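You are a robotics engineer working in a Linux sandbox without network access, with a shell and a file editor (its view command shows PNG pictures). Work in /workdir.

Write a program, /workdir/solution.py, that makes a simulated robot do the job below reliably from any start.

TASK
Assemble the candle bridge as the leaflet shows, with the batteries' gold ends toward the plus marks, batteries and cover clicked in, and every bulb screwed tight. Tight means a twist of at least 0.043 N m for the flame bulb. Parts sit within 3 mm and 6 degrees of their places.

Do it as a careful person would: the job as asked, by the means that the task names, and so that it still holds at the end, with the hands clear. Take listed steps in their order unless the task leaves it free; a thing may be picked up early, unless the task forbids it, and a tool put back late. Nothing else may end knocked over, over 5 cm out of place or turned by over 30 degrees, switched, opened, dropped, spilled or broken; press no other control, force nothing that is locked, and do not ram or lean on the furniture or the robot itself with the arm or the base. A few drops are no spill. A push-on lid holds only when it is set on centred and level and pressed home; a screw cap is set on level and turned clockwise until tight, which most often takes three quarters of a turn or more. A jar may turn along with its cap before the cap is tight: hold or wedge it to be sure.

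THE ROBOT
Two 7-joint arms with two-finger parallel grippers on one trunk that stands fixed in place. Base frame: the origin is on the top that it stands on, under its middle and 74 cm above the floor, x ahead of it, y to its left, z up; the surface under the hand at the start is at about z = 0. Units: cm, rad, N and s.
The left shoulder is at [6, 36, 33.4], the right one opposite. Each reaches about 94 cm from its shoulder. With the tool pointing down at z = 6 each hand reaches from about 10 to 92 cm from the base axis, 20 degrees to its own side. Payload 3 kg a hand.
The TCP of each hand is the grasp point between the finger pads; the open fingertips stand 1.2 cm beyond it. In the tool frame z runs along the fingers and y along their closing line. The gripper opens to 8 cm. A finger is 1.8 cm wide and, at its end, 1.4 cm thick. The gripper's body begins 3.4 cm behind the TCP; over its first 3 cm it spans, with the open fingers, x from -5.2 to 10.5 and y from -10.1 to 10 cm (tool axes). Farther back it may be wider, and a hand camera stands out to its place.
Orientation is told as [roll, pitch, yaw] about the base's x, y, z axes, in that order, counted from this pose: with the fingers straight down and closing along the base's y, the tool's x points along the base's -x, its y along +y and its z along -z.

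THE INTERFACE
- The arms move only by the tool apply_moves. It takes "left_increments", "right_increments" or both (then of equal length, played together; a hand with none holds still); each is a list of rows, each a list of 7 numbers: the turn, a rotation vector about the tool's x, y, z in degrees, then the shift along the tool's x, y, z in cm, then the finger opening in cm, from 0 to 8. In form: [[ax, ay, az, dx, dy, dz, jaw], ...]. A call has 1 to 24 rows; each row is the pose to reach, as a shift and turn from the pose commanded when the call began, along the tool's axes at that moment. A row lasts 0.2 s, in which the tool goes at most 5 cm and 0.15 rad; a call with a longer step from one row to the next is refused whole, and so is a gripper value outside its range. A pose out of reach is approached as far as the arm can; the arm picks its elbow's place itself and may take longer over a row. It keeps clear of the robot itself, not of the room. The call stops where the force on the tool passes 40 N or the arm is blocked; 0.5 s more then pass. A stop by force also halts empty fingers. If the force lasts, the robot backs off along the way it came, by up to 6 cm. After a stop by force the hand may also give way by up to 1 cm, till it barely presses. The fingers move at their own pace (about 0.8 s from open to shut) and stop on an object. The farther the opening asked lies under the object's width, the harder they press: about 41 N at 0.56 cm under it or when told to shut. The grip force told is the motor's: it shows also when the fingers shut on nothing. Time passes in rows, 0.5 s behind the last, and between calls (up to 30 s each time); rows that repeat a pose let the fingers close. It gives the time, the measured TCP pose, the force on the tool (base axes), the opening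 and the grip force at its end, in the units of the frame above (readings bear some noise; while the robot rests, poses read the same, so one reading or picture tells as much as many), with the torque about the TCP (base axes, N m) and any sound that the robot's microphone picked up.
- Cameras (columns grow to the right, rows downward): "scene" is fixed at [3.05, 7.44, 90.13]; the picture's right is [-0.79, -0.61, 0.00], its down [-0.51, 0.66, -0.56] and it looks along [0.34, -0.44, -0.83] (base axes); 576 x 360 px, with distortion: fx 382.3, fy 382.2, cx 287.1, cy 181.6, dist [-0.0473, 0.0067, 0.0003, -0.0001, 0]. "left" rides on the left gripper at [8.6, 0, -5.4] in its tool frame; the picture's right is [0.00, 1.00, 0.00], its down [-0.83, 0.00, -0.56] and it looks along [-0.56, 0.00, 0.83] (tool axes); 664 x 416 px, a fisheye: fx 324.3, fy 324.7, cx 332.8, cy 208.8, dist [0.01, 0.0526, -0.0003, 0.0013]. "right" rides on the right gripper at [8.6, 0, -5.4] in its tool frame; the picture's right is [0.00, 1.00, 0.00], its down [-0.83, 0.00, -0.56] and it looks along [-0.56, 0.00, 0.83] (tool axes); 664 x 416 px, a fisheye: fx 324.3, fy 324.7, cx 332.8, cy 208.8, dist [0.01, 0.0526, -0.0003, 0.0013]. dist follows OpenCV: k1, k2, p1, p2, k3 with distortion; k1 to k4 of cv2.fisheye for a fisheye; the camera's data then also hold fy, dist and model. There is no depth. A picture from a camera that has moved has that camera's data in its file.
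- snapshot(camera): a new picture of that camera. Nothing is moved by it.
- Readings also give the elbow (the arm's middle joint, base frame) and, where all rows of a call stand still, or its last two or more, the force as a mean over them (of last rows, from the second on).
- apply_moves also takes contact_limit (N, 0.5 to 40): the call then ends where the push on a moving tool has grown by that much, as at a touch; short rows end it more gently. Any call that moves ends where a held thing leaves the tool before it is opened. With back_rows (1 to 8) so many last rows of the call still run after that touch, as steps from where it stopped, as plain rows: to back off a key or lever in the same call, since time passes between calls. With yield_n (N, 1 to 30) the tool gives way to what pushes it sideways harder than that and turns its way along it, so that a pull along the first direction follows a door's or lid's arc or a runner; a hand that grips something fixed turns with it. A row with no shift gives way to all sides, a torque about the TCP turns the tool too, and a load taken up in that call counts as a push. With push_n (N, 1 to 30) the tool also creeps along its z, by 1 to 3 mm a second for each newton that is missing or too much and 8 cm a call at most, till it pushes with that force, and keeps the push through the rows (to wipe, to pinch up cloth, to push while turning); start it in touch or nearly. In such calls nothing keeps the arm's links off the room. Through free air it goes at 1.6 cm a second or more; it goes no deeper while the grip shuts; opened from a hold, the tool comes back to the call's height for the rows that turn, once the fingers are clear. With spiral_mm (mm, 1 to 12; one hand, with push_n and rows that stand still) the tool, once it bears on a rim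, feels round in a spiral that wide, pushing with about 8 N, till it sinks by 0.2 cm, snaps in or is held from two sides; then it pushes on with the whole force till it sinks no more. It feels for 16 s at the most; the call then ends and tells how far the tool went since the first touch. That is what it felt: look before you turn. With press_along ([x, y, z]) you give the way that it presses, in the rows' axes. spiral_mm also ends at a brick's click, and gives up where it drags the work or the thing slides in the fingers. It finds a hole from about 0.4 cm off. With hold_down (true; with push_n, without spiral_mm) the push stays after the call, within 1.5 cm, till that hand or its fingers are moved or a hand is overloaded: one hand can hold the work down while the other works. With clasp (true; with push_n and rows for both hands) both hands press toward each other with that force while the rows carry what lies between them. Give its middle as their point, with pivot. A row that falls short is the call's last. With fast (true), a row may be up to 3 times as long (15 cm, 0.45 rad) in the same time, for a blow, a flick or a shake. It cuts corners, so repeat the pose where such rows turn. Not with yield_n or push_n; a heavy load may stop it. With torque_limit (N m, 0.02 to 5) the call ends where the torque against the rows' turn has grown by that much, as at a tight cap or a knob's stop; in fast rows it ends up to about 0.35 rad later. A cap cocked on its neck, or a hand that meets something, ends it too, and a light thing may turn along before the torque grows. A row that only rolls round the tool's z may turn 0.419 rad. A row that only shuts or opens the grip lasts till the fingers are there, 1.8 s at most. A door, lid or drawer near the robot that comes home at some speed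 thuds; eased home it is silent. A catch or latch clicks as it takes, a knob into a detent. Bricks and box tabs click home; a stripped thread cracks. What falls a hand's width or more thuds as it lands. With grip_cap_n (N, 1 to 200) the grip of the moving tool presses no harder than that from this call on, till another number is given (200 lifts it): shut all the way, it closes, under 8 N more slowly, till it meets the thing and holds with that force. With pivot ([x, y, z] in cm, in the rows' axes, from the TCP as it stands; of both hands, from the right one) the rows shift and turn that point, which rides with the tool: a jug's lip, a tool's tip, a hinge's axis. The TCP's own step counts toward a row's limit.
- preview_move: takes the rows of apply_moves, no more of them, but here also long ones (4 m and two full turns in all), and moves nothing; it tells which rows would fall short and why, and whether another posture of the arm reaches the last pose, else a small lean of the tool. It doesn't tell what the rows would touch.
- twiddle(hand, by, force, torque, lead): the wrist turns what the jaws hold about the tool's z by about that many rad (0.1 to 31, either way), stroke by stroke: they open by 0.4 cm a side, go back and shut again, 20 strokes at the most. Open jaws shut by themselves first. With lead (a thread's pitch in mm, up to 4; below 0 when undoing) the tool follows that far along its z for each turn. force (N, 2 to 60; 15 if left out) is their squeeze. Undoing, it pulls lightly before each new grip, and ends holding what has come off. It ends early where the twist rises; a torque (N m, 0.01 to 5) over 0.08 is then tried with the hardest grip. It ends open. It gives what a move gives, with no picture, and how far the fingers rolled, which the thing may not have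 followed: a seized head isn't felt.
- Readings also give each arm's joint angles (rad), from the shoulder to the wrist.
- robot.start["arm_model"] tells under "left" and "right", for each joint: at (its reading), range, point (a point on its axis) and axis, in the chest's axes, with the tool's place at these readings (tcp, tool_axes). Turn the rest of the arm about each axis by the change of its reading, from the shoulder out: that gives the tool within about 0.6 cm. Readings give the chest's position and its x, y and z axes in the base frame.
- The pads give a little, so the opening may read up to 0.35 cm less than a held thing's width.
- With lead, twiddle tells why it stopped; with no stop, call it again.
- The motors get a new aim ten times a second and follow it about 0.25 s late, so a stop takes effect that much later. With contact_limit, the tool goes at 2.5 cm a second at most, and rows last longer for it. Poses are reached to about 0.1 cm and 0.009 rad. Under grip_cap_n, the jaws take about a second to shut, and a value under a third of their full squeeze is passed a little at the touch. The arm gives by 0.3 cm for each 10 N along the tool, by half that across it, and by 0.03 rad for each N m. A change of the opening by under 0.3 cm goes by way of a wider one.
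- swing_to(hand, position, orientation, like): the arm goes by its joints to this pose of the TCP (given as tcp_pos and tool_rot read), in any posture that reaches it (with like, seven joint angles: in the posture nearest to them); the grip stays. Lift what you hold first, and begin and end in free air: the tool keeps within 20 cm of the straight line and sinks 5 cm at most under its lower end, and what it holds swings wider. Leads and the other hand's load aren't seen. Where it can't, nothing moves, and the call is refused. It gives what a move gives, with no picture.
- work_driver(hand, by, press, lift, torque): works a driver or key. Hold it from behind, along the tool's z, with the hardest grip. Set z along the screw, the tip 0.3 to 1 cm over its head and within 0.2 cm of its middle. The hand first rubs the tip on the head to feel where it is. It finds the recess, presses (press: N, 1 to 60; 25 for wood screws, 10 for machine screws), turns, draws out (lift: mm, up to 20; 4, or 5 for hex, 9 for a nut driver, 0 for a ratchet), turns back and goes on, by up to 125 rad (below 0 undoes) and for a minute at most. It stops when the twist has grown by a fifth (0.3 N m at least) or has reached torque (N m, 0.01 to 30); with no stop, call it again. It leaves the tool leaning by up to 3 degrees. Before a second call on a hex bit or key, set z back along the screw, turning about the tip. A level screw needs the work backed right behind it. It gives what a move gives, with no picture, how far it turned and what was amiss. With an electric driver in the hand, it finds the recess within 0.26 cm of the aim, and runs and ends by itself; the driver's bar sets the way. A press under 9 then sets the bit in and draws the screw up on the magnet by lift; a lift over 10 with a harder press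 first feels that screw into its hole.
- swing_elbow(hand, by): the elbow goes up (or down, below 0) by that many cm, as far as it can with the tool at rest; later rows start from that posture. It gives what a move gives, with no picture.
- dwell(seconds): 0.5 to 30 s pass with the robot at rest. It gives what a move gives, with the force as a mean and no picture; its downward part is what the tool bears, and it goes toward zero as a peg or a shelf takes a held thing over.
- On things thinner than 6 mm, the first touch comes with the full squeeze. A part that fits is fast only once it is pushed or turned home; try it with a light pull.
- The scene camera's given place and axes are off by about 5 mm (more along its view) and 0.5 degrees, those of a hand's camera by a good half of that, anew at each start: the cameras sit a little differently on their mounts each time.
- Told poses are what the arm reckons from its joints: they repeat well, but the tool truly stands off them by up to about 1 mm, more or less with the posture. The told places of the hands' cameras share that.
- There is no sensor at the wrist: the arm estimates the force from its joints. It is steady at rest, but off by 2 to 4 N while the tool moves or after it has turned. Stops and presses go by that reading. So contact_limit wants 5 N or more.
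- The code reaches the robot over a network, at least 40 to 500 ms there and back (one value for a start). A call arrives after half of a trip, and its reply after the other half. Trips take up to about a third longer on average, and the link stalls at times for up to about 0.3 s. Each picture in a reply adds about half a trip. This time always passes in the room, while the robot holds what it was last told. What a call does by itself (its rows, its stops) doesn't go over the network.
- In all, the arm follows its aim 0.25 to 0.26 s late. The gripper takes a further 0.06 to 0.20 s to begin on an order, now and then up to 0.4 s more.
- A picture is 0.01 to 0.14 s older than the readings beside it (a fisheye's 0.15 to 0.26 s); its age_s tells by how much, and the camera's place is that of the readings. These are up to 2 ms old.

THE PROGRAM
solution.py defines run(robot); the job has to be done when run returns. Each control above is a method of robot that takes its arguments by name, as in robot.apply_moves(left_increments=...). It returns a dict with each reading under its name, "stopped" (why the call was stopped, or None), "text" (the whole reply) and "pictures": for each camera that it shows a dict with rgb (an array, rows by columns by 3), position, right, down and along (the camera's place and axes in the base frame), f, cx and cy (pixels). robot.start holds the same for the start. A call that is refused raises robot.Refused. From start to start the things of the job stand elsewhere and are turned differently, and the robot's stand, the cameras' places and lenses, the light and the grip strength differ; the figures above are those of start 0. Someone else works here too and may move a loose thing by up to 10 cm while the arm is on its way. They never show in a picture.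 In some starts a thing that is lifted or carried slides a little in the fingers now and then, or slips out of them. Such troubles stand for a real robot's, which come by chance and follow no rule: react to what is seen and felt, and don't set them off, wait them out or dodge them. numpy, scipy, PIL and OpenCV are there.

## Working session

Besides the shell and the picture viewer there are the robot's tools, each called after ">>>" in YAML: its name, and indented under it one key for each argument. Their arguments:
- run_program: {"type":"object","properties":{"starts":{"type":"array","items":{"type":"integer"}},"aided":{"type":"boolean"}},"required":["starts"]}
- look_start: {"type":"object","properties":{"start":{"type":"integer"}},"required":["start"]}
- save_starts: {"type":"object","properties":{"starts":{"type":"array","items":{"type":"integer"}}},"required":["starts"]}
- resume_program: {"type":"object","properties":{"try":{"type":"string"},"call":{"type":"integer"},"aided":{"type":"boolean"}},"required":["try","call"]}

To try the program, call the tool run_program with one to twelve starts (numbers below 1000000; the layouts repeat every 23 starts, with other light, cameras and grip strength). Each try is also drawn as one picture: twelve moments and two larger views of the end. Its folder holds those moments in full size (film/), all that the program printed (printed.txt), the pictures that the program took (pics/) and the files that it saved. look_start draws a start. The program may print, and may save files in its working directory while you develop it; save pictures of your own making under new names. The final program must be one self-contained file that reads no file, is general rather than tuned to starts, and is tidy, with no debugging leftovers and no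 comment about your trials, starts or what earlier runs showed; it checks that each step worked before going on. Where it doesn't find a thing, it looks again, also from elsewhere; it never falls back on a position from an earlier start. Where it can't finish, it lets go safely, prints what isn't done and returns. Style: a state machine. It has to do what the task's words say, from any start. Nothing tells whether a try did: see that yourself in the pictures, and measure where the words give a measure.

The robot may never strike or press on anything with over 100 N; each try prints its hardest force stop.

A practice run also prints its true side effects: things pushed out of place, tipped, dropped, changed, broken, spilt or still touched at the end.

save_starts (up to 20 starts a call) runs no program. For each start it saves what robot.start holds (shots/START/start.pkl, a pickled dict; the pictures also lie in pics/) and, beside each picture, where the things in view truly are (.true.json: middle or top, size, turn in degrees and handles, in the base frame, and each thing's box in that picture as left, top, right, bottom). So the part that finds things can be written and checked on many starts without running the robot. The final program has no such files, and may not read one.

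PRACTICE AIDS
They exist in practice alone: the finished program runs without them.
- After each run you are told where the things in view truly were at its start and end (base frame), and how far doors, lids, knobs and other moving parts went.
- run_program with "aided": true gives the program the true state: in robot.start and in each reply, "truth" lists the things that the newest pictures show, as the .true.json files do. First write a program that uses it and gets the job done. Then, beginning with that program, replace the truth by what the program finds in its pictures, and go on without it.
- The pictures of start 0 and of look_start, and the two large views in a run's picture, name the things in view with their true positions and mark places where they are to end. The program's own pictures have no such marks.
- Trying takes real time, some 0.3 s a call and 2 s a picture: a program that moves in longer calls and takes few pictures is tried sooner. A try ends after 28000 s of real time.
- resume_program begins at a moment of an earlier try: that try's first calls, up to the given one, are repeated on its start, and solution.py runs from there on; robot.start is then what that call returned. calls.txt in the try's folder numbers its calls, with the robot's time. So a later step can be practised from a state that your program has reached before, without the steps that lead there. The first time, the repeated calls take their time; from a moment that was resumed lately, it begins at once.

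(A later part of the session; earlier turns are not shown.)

View /workdir/v/m0.png

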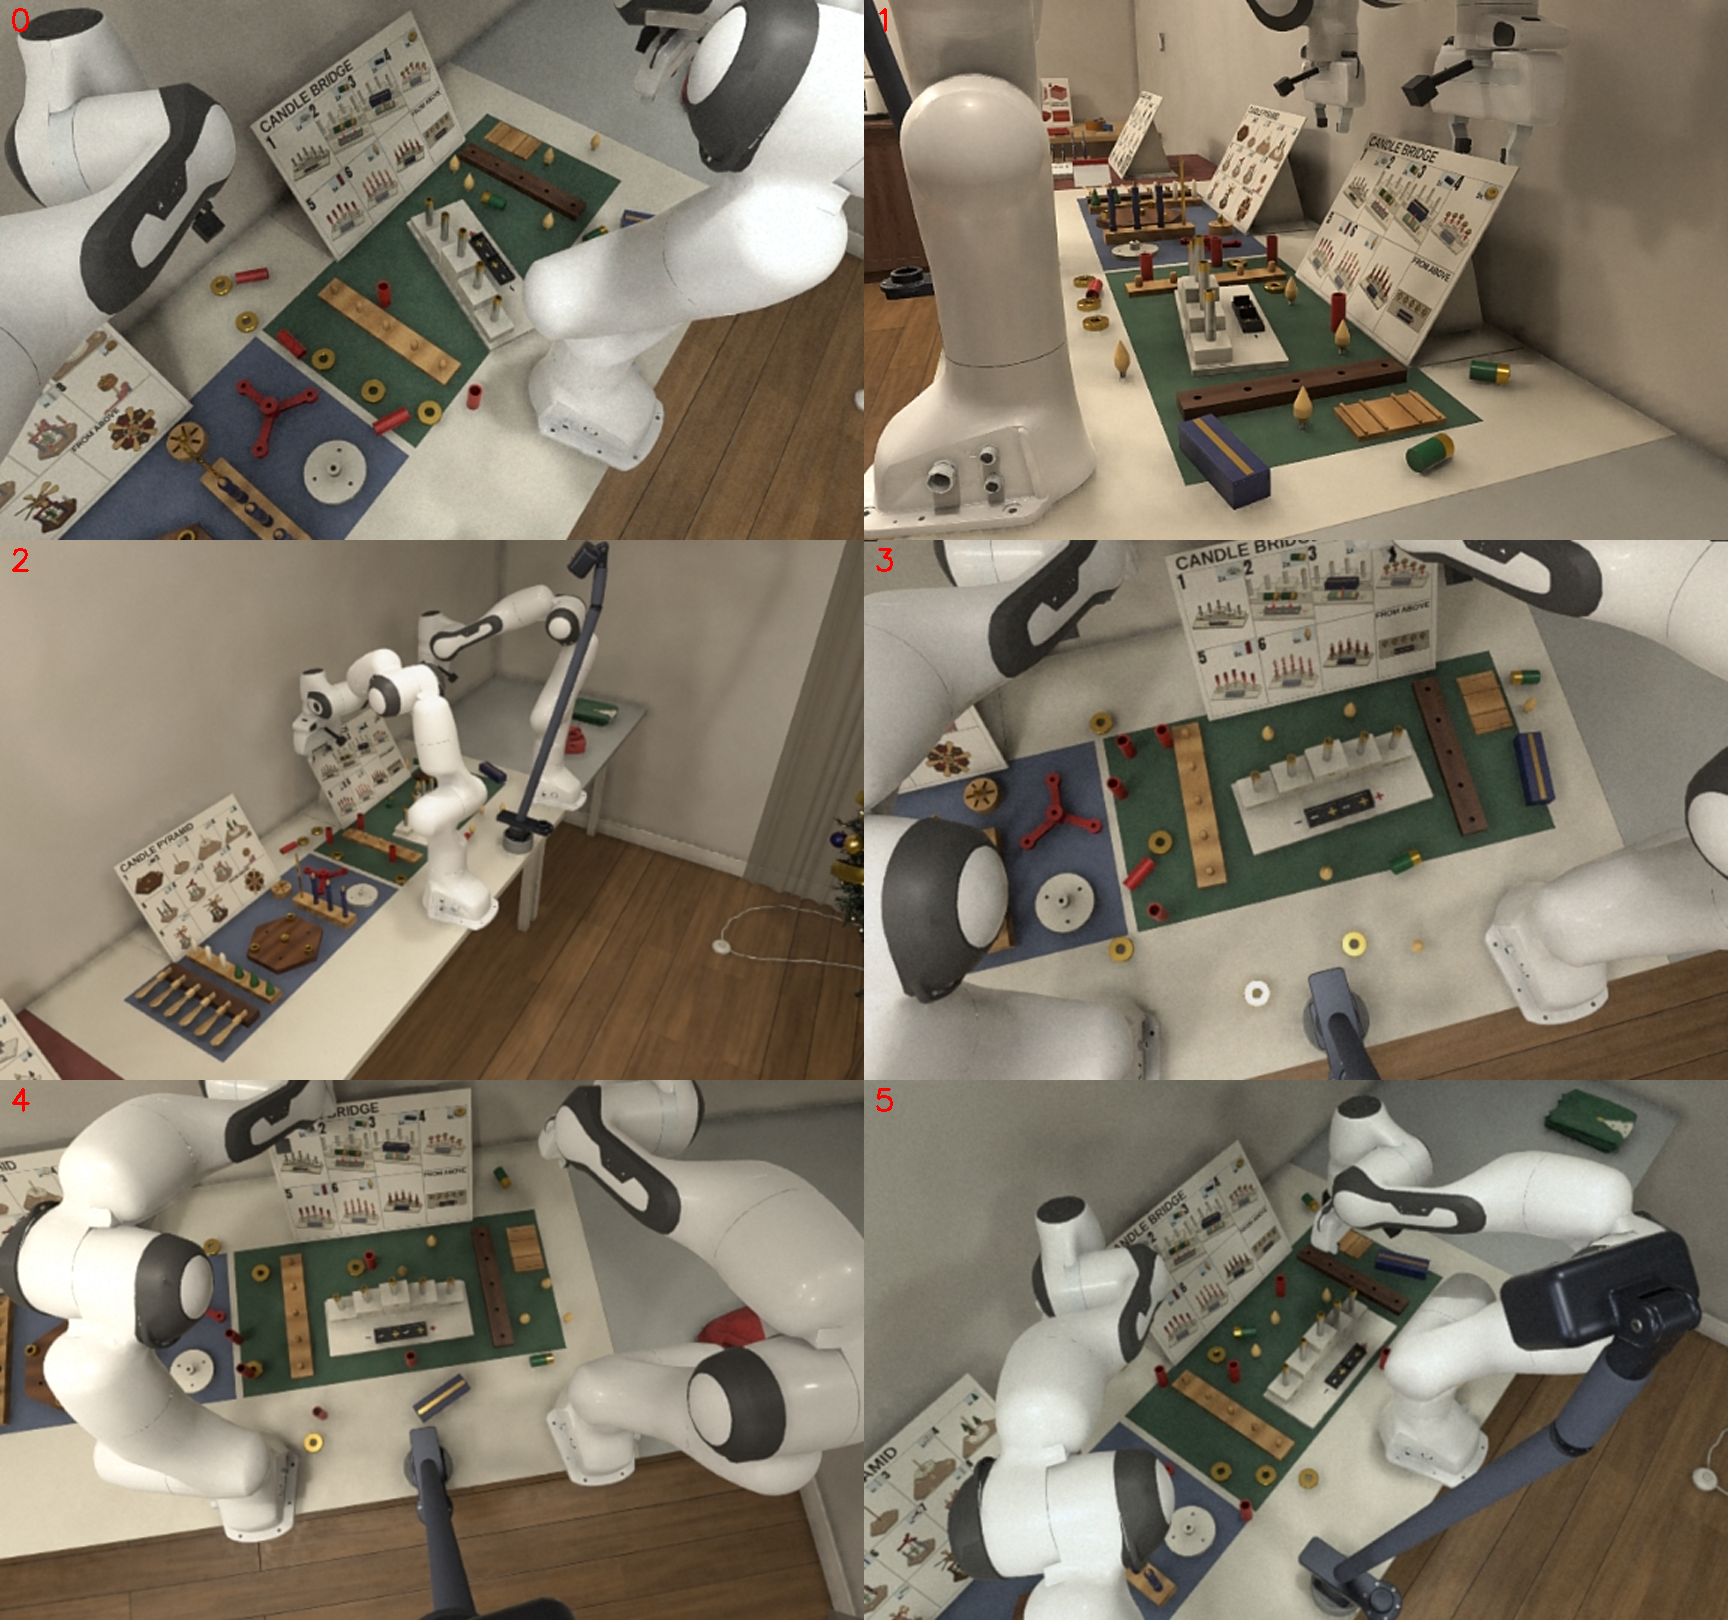

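View /workdir/v/m1.png

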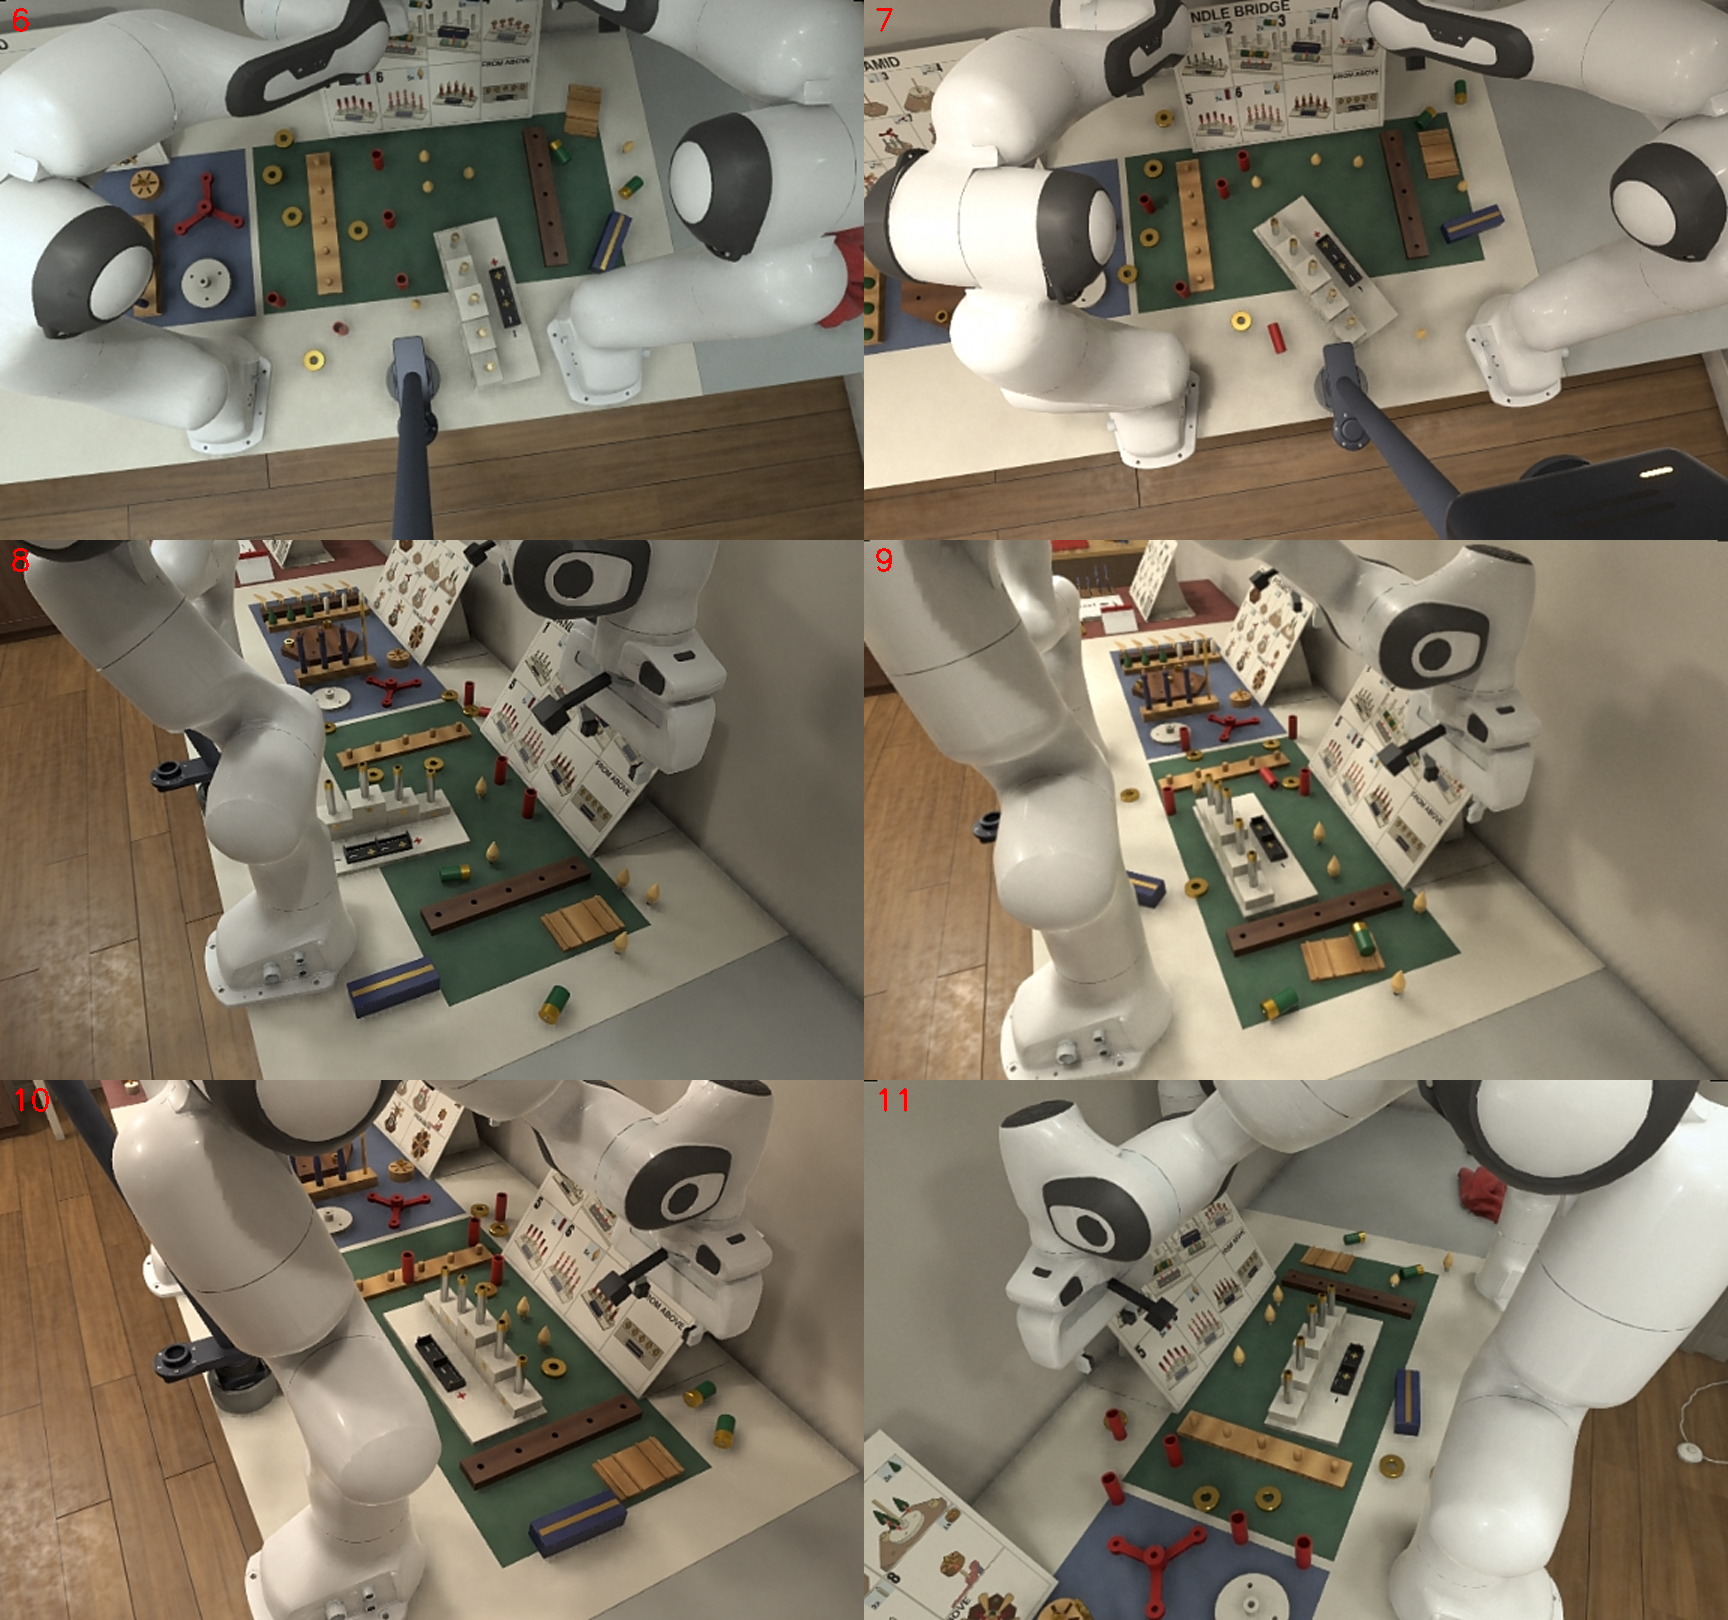

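View /workdir/v/m2.png

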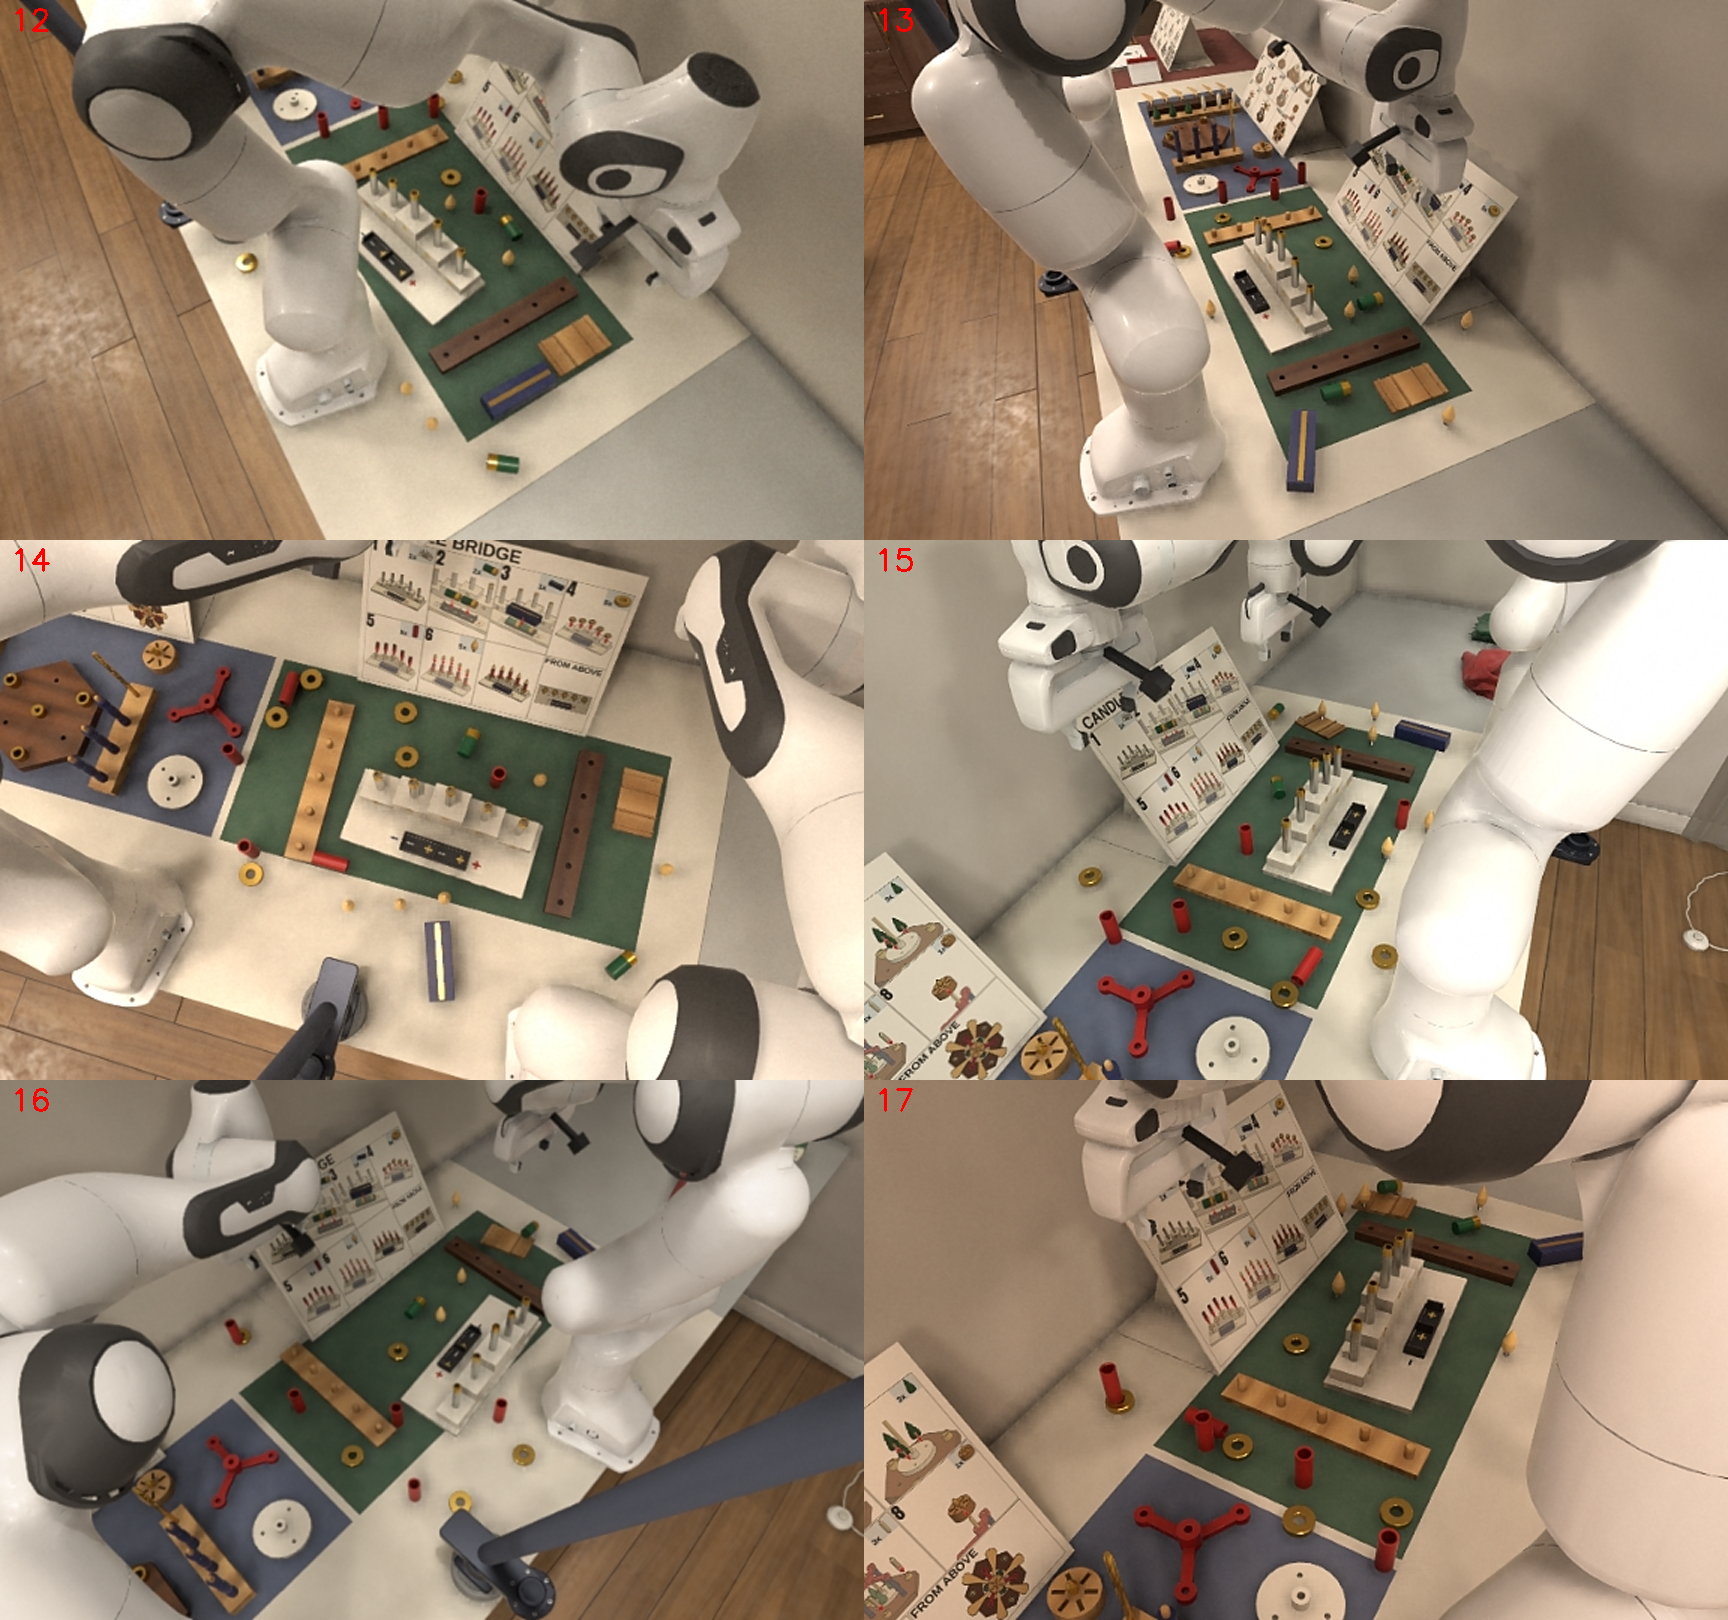

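View /workdir/v/m3.png

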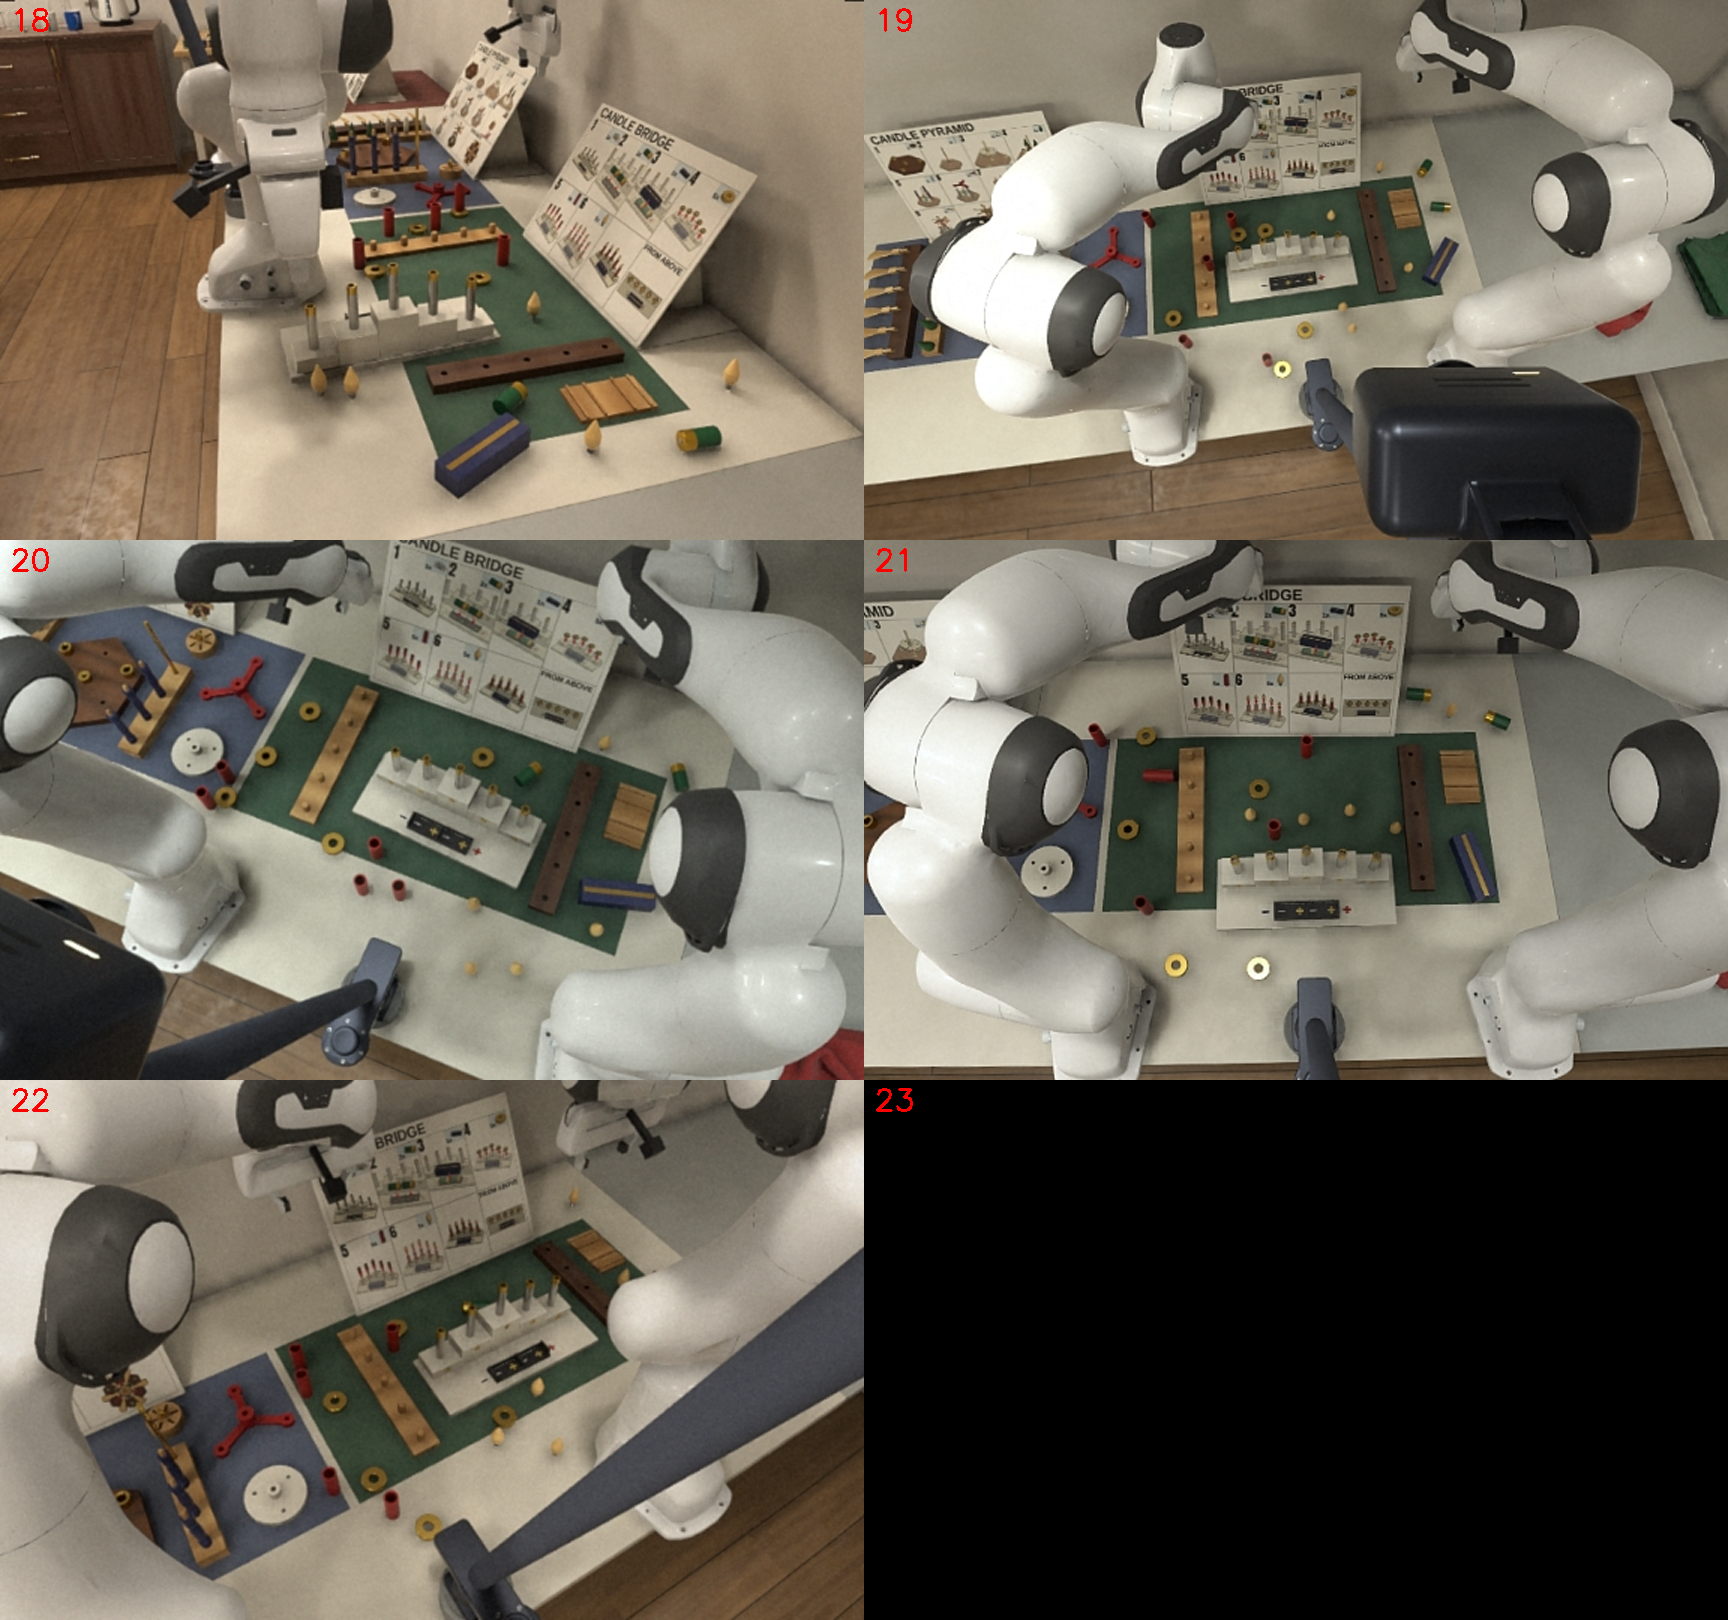

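```bash
cd /workdir; mkdir -p dev; cat > dev/xlib.py <<'EOF'
import numpy as np, time, pickle, os
from scipy.spatial.transform import Rotation as Rot
R0=np.diag([-1.,1,-1])
def rpy2R(r): return Rot.from_euler('xyz',r).as_matrix()@R0
def R2rpy(R): return Rot.from_matrix(R@R0).as_euler('xyz')
def ori(roll=0,pitch=0,yaw=0): return rpy2R(np.radians([roll,pitch,yaw]))
class X:
    def __init__(s,robot):
        s.r=robot; s.last=robot.start
        s.p={h:np.array(s.last[h+'_tcp_pos'],float) for h in('left','right')}
        s.R={h:rpy2R(s.last[h+'_tool_rot']) for h in('left','right')}
        s.jaw={h:8. for h in('left','right')}
        s.log=[]
    def sync(s,h):
        s.p[h]=np.array(s.last[h+'_tcp_pos'],float); s.R[h]=rpy2R(s.last[h+'_tool_rot'])
    def go(s,h,p=None,R=None,jaw=None,step=3.,hold=0,verbose=False,**kw):
        p0,Ra=s.p[h],s.R[h]
        p=p0 if p is None else np.array(p,float); R=Ra if R is None else R
        if jaw is not None: s.jaw[h]=jaw
        rv=Rot.from_matrix(Ra.T@R).as_rotvec()
        n=max(1,int(np.ceil(np.linalg.norm(p-p0)/step)),int(np.ceil(np.linalg.norm(rv)/.13)))
        ts=[(i+1)/n for i in range(n)]+[1]*hold
        while ts:
            ch,ts=ts[:24],ts[24:]
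            pc,Rc=s.p[h],s.R[h]; rows=[]
            for t in ch:
                pt=p0+(p-p0)*t; Rt=Ra@Rot.from_rotvec(rv*t).as_matrix()
                rows.append([*np.degrees(Rot.from_matrix(Rc.T@Rt).as_rotvec()).tolist(),*(Rc.T@(pt-pc)).tolist(),s.jaw[h]])
            t0=time.time()
            s.last=s.r.apply_moves(**{h+'_increments':rows},**kw)
            s.p[h],s.R[h]=pt,Rt
            L=s.last
            print(f"go {h} n={len(rows)} real={time.time()-t0:.1f} clk={L['clock']} aim={np.round(pt,2)} got={L[h+'_tcp_pos']} rot={L[h+'_tool_rot']} F={L[h+'_contact_force']} T={L[h+'_ft_torque']} op={L[h+'_opening']} g={L[h+'_gripper_force']} stop={L['stopped']}")
            if verbose: print(L['text'], list(L.keys()), list(L.get('pictures',{}).keys()))
            if L['stopped']:
                print('   TEXT',[l for l in L['text'].split('\n') if not l.startswith(('left_','right_','chest','clock'))])
                s.sync(h); break
        return s.last
    def snap(s,cam,tag=''):
        t0=time.time()
        r=s.r.snapshot(camera=cam)
        print('snap',cam,tag,'real %.1f'%(time.time()-t0),r.get('clock'),[k for k in r.keys()] if not s.log else '')
        s.log.append(dict(tag=tag,cam=cam,pic=dict(r['pictures'][cam]),reply={k:v for k,v in r.items() if k!='pictures'}))
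        return r
    def save(s):
        pickle.dump(s.log,open('log.pkl','wb'))
EOF
cat > dev/e1.py <<'EOF'
def run(robot):
    x=X(robot)
    print(os.getcwd(), os.listdir('.'), os.path.exists('/workdir/dev'), os.cpu_count())
    print([t['name'] for t in robot.start['truth']] if isinstance(robot.start['truth'],list) else robot.start['truth'])
    x.go('left',[55,45,40],verbose=True)
    x.go('right',[45,-25,40])
    x.go('right',[45,0,38],ori(0,-26,0))
    x.snap('right','leaflet')
    for y,z,xx in [(10,33,54),(-6,33,54),(-6,24,49),(10,24,49)]:
        x.go('right',[xx,y,z],ori(0,-26,0)); x.snap('right','leaflet')
    x.go('right',[35,0,32],ori(0,0,0)); x.snap('right','top')
    x.go('right',[25,0,25],ori(0,0,0)); x.snap('right','top')
    x.go('right',[19,0,10],ori(0,0,0)); x.snap('right','box')
    x.go('right',[19,0,25],ori(0,0,0))
    x.go('right',[27,1,20],ori(0,0,0)); x.snap('right','post')
    print(robot.preview_move(right_increments=[[0,0,0,-60,0,0,8]])['text'])
    print(robot.preview_move(right_increments=[[0,0,0,-10,0,0,8]]))
    x.save()
EOF
cat dev/xlib.py dev/e1.py > solution.py
```

```text
(no output)
```

>>> run_program:
  starts: [21]
  aided: true

```text
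start 21: the program ran to its end; ended at 33 s after 23 calls; force stops 0; side effects: none; picture: runs/003_start21/film.png
truly, at the start (base frame, cm): candle bridge middle [23.6, 0.7, 7.4], turned -90.0 degrees; drip ring middle [11.0, 23.5, 0.6], turned 32.0 degrees; candle sleeve middle [34.7, 6.1, 2.9], turned 141.0 degrees; drip ring middle [43.9, 9.1, 0.6], turned 122.0 degrees; candle sleeve middle [51.6, -0.3, 2.9], turned 7.0 degrees; drip ring middle [10.1, 9.2, 0.6], turned -173.0 degrees; candle sleeve middle [21.1, 29.2, 2.9], turned 14.0 degrees; drip ring middle [36.1, 33.7, 0.6], turned 25.0 degrees; candle sleeve middle [47.1, 28.4, 1.0], turned 176.0 degrees; drip ring middle [55.9, 31.6, 0.6], turned 33.0 degrees; candle sleeve middle [55.1, 40.5, 2.9], turned 167.0 degrees; flame bulb middle [34.8, -16.3, 2.6], turned 81.0 degrees; flame bulb middle [59.5, -29.5, 2.6], turned 170.0 degrees; flame bulb middle [38.5, -8.0, 2.6], turned -144.0 degrees; flame bulb middle [38.1, 10.6, 2.6], turned -97.0 degrees; flame bulb middle [36.9, 0.7, 2.6], turned -120.0 degrees
truly, at the end (base frame, cm): candle bridge middle [23.6, 0.7, 7.4], turned -90.0 degrees; drip ring middle [11.0, 23.5, 0.6], turned 32.0 degrees; candle sleeve middle [34.7, 6.1, 2.9], turned 141.0 degrees; drip ring middle [43.9, 9.1, 0.6], turned 122.0 degrees; candle sleeve middle [51.6, -0.3, 2.9], turned 7.0 degrees; drip ring middle [10.1, 9.2, 0.6], turned -173.0 degrees; candle sleeve middle [21.1, 29.2, 2.9], turned 14.0 degrees; drip ring middle [36.1, 33.7, 0.6], turned 25.0 degrees; candle sleeve middle [47.1, 28.4, 1.0], turned 176.0 degrees; drip ring middle [55.9, 31.6, 0.6], turned 33.0 degrees; candle sleeve middle [55.1, 40.5, 2.9], turned 167.0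 degrees; flame bulb middle [34.8, -16.3, 2.6], turned 81.0 degrees; flame bulb middle [59.5, -29.5, 2.6], turned 170.0 degrees; flame bulb middle [38.5, -8.0, 2.6], turned -144.0 degrees; flame bulb middle [38.1, 10.6, 2.6], turned -97.0 degrees; flame bulb middle [36.9, 0.7, 2.6], turned -120.0 degrees
k=31.8 aim=[27.  1. 20.] got=[27.02, 1.04, 19.96] rot=[-0.004, 0.002, 0.0] F=[-0.8, -0.4, -0.4] T=[-0.03, -0.07, 0.05] op=8.0 g=0.1 stop=None
snap right post real 1.7 None 
right hand would fall short: row 1 (row 1: the arm is stretched; short by 9.8 cm and 0.0 rad; no clear posture reaches the last pose from here)
{'stopped': None, 'text': 'every row is in reach', 'every row is in reach': '', 'truth': [{'name': 'candle bridge', 'centre': [23.6, 0.7, 7.4], 'size': [32.0, 13.0, 14.8], 'yaw': -90.0, 'tilt': 0, 'foot_top_z': [0.0, 14.8]}, {'name': 'drip ring', 'centre': [11.0, 23.5, 0.6], 'size': [4.0, 4.0, 1.1], 'yaw': 32.0, 'tilt': 0, 'foot_top_z': [0.0, 1.1]}, {'name': 'candle sleeve', 'centre': [34.7, 6.1, 2.9], 'size': [2.2, 2.2, 5.8], 'yaw': 141.0, 'tilt': 0, 'foot_top_z': [0.0, 5.8]}, {'name': 'drip ring', 'centre': [43.9, 9.1, 0.6], 'size': [4.0, 4.0, 1.1], 'yaw': 122.0, 'tilt': 0, 'foot_top_z': [0.0, 1.1]}, {'name': 'candle sleeve', 'centre': [51.6, -0.3, 2.9], 'size': [2.2, 2.2, 5.8], 'yaw': 7.0, 'tilt': 0, 'foot_top_z': [0.0, 5.8]}, {'name': 'drip ring', 'centre': [10.1, 9.2, 0.6], 'size': [4.0, 4.0, 1.1], 'yaw': -173.0, 'tilt': 0, 'foot_top_z': [0.0, 1.1]}, {'name': 'candle sleeve', 'centre': [21.1, 29.2, 2.9], 'size': [2.2, 2.2, 5.8], 'yaw': 14.0, 'tilt': 0, 'foot_top_z': [0.0, 5.8]}, {'name': 'drip ring', 'centre': [36.1, 33.7, 0.6], 'size': [4.0, 4.0, 1.1], 'yaw': 25.0, 'tilt': 0, 'foot_top_z': [0.0, 1.1]}, {'name': 'candle sleeve', 'centre': [47.1, 28.4, 1.0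], 'size': [2.2, 2.2, 5.8], 'yaw': 176.0, 'tilt': 90, 'foot_top_z': [-0.4, 2.5]}, {'name': 'drip ring', 'centre': [55.9, 31.6, 0.6], 'size': [4.0, 4.0, 1.1], 'yaw': 33.0, 'tilt': 0, 'foot_top_z': [0.0, 1.1]}, {'name': 'candle sleeve', 'centre': [55.1, 40.5, 2.9], 'size': [2.2, 2.2, 5.8], 'yaw': 167.0, 'tilt': 0, 'foot_top_z': [0.0, 5.8]}, {'name': 'flame bulb', 'centre': [34.8, -16.3, 2.6], 'size': [2.0, 2.0, 5.2], 'yaw': 81.0, 'tilt': 0, 'foot_top_z': [0.0, 5.2]}, {'name': 'flame bulb', 'centre': [59.5, -29.5, 2.6], 'size': [2.0, 2.0, 5.2], 'yaw': 170.0, 'tilt': 0, 'foot_top_z': [0.0, 5.2]}, {'name': 'flame bulb', 'centre': [38.5, -8.0, 2.6], 'size': [2.0, 2.0, 5.2], 'yaw': -144.0, 'tilt': 0, 'foot_top_z': [0.0, 5.2]}, {'name': 'flame bulb', 'centre': [38.1, 10.6, 2.6], 'size': [2.0, 2.0, 5.2], 'yaw': -97.0, 'tilt': 0, 'foot_top_z': [0.0, 5.2]}, {'name': 'flame bulb', 'centre': [36.9, 0.7, 2.6], 'size': [2.0, 2.0, 5.2], 'yaw': -120.0, 'tilt': 0, 'foot_top_z': [0.0, 5.2]}], 'pictures': {}}
```

```bash
cd /workdir; ls -R runs/003_start21 | head -50; cut -c1-420 runs/003_start21/printed.txt | head -70; cat runs/003_start21/calls.txt | cut -c1-200 | head
```

```text
runs/003_start21:
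calls.txt
film
film.png
log.pkl
pics
printed.txt
solution.py

runs/003_start21/film:
00_0s.png
01_6s.png
02_6s.png
03_11s.png
04_16s.png
05_16s.png
06_22s.png
07_22s.png
08_27s.png
09_32s.png
10_32s.png
11_33s.png

runs/003_start21/pics:
000_left.json
000_left.png
000_right.json
000_right.png
000_scene.json
000_scene.png
005_right.json
005_right.png
008_right.json
008_right.png
010_right.json
010_right.png
013_right.json
013_right.png
015_right.json
015_right.png
018_right.json
018_right.png
020_right.json
020_right.png
023_right.json
023_right.png
026_right.json
026_right.png
/workdir/runs/003_start21 ['.link', 'solution.py', 'printed.txt', 'pics'] True 2
['candle bridge', 'drip ring', 'candle sleeve', 'drip ring', 'candle sleeve', 'drip ring', 'candle sleeve', 'drip ring', 'candle sleeve', 'drip ring', 'candle sleeve', 'flame bulb', 'flame bulb', 'flame bulb', 'flame bulb', 'flame bulb']
go left n=11 real=2.1 clk=3.0 aim=[55. 45. 40.] got=[54.99, 45.02, 39.99] rot=[0.0, -0.002, 0.0] F=[0.1, 0.2, -1.0] T=[-0.08, 0.02, 0.04] op=8.0 g=0.0 stop=None
clock: 3.0
left_tcp_pos: [54.99, 45.02, 39.99]
left_tool_rot: [0.0, -0.002, 0.0]
left_contact_force: [0.1, 0.2, -1.0]
left_ft_torque: [-0.08, 0.02, 0.04]
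left_opening: 8.0
left_gripper_force: 0.0
left_joint angles: [-0.033, -0.194, -0.14, 2.11, -0.028, 1.222, -0.159]
left_elbow: [7.88, 37.2, 66.0]
right_tcp_pos: [61.53, -29.85, 26.96]
right_tool_rot: [0.0, 0.0, 0.0]
right_contact_force: [-1.4, 1.0, -0.6]
right_ft_torque: [-0.16, -0.1, 0.0]
right_opening: 8.0
right_gripper_force: 0.1
right_joint angles: [0.072, 0.101, 0.038, 2.11, -0.005, 0.93, 0.115]
right_elbow: [17.3, -34.89, 64.0]
left joints allow a turn about the tool's z of: [3.491, -2.269]
chest position: [0.0, 0.0, 33.41]
chest axes: [[1.0, 0.0001, 0.0], [-0.0001, 1.0, 0.0], [0.0, 0.0, 1.0]] ['stopped', 'text', 'clock', 'left_tcp_pos', 'left_tool_rot', 'left_contact_force', 'left_ft_torque', 'left_opening', 'left_gripper_force', 'left_joint angles', 'left_elbow', 'right_tcp_pos', 'right_tool_rot', 'right_contact_force', 'right_ft_torque', 'right_opening', 'right_gripper_force', 'right_joint angles', 'right_elbow', "left joints allow a
go right n=8 real=2.0 clk=5.5 aim=[ 45. -25.  40.] got=[45.01, -24.95, 39.95] rot=[-0.002, -0.002, -0.002] F=[0.3, 0.3, -1.2] T=[0.03, 0.09, 0.05] op=8.0 g=0.1 stop=None
go right n=9 real=2.2 clk=8.2 aim=[45.  0. 38.] got=[45.06, 0.03, 37.95] rot=[0.0, -0.453, -0.003] F=[-1.9, 0.5, -1.2] T=[-0.09, -0.19, -0.06] op=8.0 g=0.1 stop=None
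snap right leaflet real 1.7 None ['stopped', 'text', 'taken', 'truth', 'pictures']
go right n=5 real=1.8 clk=10.8 aim=[54. 10. 33.] got=[54.09, 10.03, 32.95] rot=[0.0, -0.452, -0.004] F=[-0.5, -0.8, -0.2] T=[-0.05, 0.03, 0.06] op=8.0 g=0.1 stop=None
snap right leaflet real 2.1 None 
go right n=6 real=1.9 clk=13.5 aim=[54. -6. 33.] got=[54.01, -5.99, 32.98] rot=[0.005, -0.456, -0.002] F=[-0.3, 1.5, 0.2] T=[-0.21, 0.12, -0.02] op=8.0 g=0.0 stop=None
snap right leaflet real 1.6 None 
go right n=4 real=1.6 clk=15.8 aim=[49. -6. 24.] got=[49.0, -6.03, 24.0] rot=[0.003, -0.457, -0.003] F=[0.1, 0.4, 0.6] T=[-0.18, 0.1, -0.01] op=8.0 g=0.0 stop=None
snap right leaflet real 1.9 None 
go right n=6 real=1.7 clk=18.6 aim=[49. 10. 24.] got=[49.04, 10.05, 23.93] rot=[0.002, -0.454, -0.004] F=[-1.3, -0.4, -1.5] T=[-0.05, -0.01, 0.12] op=8.0 g=0.1 stop=None
snap right leaflet real 1.8 None 
go right n=7 real=1.7 clk=21.6 aim=[35.  0. 32.] got=[35.07, 0.03, 31.96] rot=[0.002, -0.002, 0.0] F=[-0.1, 0.8, -0.7] T=[-0.01, 0.07, -0.02] op=8.0 g=0.1 stop=None
snap right top real 2.2 None 
go right n=5 real=1.4 clk=24.1 aim=[25.  0. 25.] got=[25.04, -0.02, 25.04] rot=[-0.002, -0.001, -0.002] F=[-0.1, 0.4, -0.9] T=[-0.06, -0.01, -0.06] op=8.0 g=0.2 stop=None
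snap right top real 1.8 None 
go right n=6 real=2.3 clk=26.9 aim=[19.  0. 10.] got=[18.99, 0.06, 10.04] rot=[-0.002, -0.001, 0.0] F=[-1.2, 0.6, -0.6] T=[-0.04, -0.05, 0.07] op=8.0 g=0.0 stop=None
snap right box real 2.1 None 
go right n=5 real=2.3 clk=29.9 aim=[19.  0. 25.] got=[18.99, 0.08, 24.96] rot=[0.0, 0.0, 0.0] F=[-1.5, 0.2, -0.2] T=[-0.12, -0.06, -0.1] op=8.0 g=0.0 stop=None
go right n=4 real=1.3 clk=31.8 aim=[27.  1. 20.] got=[27.02, 1.04, 19.96] rot=[-0.004, 0.002, 0.0] F=[-0.8, -0.4, -0.4] T=[-0.03, -0.07, 0.05] op=8.0 g=0.1 stop=None
snap right post real 1.7 None 
right hand would fall short: row 1 (row 1: the arm is stretched; short by 9.8 cm and 0.0 rad; no clear posture reaches the last pose from here)
{'stopped': None, 'text': 'every row is in reach', 'every row is in reach': '', 'truth': [{'name': 'candle bridge', 'centre': [23.6, 0.7, 7.4], 'size': [32.0, 13.0, 14.8], 'yaw': -90.0, 'tilt': 0, 'foot_top_z': [0.0, 14.8]}, {'name': 'drip ring', 'centre': [11.0, 23.5, 0.6], 'size': [4.0, 4.0, 1.1], 'yaw': 32.0, 'tilt': 0, 'foot_top_z': [0.0, 1.1]}, {'name': 'candle sleeve', 'centre': [34.7, 6.1, 2.9], 'size': [2.2, 
1 3.0 s apply_moves
2 5.5 s apply_moves
3 8.2 s apply_moves
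4 8.7 s snapshot
5 10.8 s apply_moves
6 11.1 s snapshot
7 13.5 s apply_moves
8 13.8 s snapshot
9 15.8 s apply_moves
10 16.1 s snapshot
```

```bash
cd /workdir; cat > dev/mont.py <<'EOF'
import sys, cv2, numpy as np
def mont(ims,out,cols=2,scale=1.0,labels=None):
    o=[]
    for i,im in enumerate(ims):
        im=cv2.resize(im,None,fx=scale,fy=scale,interpolation=cv2.INTER_CUBIC) if scale!=1 else im.copy()
        if labels: cv2.putText(im,str(labels[i]),(4,16),0,.55,(0,0,255),2)
        o.append(im)
    H=max(i.shape[0] for i in o); W=max(i.shape[1] for i in o)
    o=[cv2.copyMakeBorder(i,0,H-i.shape[0],0,W-i.shape[1],0) for i in o]
    while len(o)%cols: o.append(np.zeros_like(o[0]))
    cv2.imwrite(out,np.vstack([np.hstack(o[i:i+cols]) for i in range(0,len(o),cols)]))
if __name__=='__main__':
    out,cols,scale=sys.argv[1],int(sys.argv[2]),float(sys.argv[3])
    mont([cv2.imread(f) for f in sys.argv[4:]],out,cols,scale,[f.split('/')[-1] for f in sys.argv[4:]])
EOF
python3 -c "
import sys; sys.path.insert(0,'dev')
from mont import *
p='runs/003_start21/pics/'
mont([cv2.imread(p+f'{n:03d}_right.png')[::-1,::-1] for n in (8,10,15,13)],'v/a.png',2,1.4)
mont([cv2.imread(p+f'{n:03d}_right.png') for n in (18,20,23,26)],'v/b.png',2,1.4)
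"
```

```text
(no output)
```

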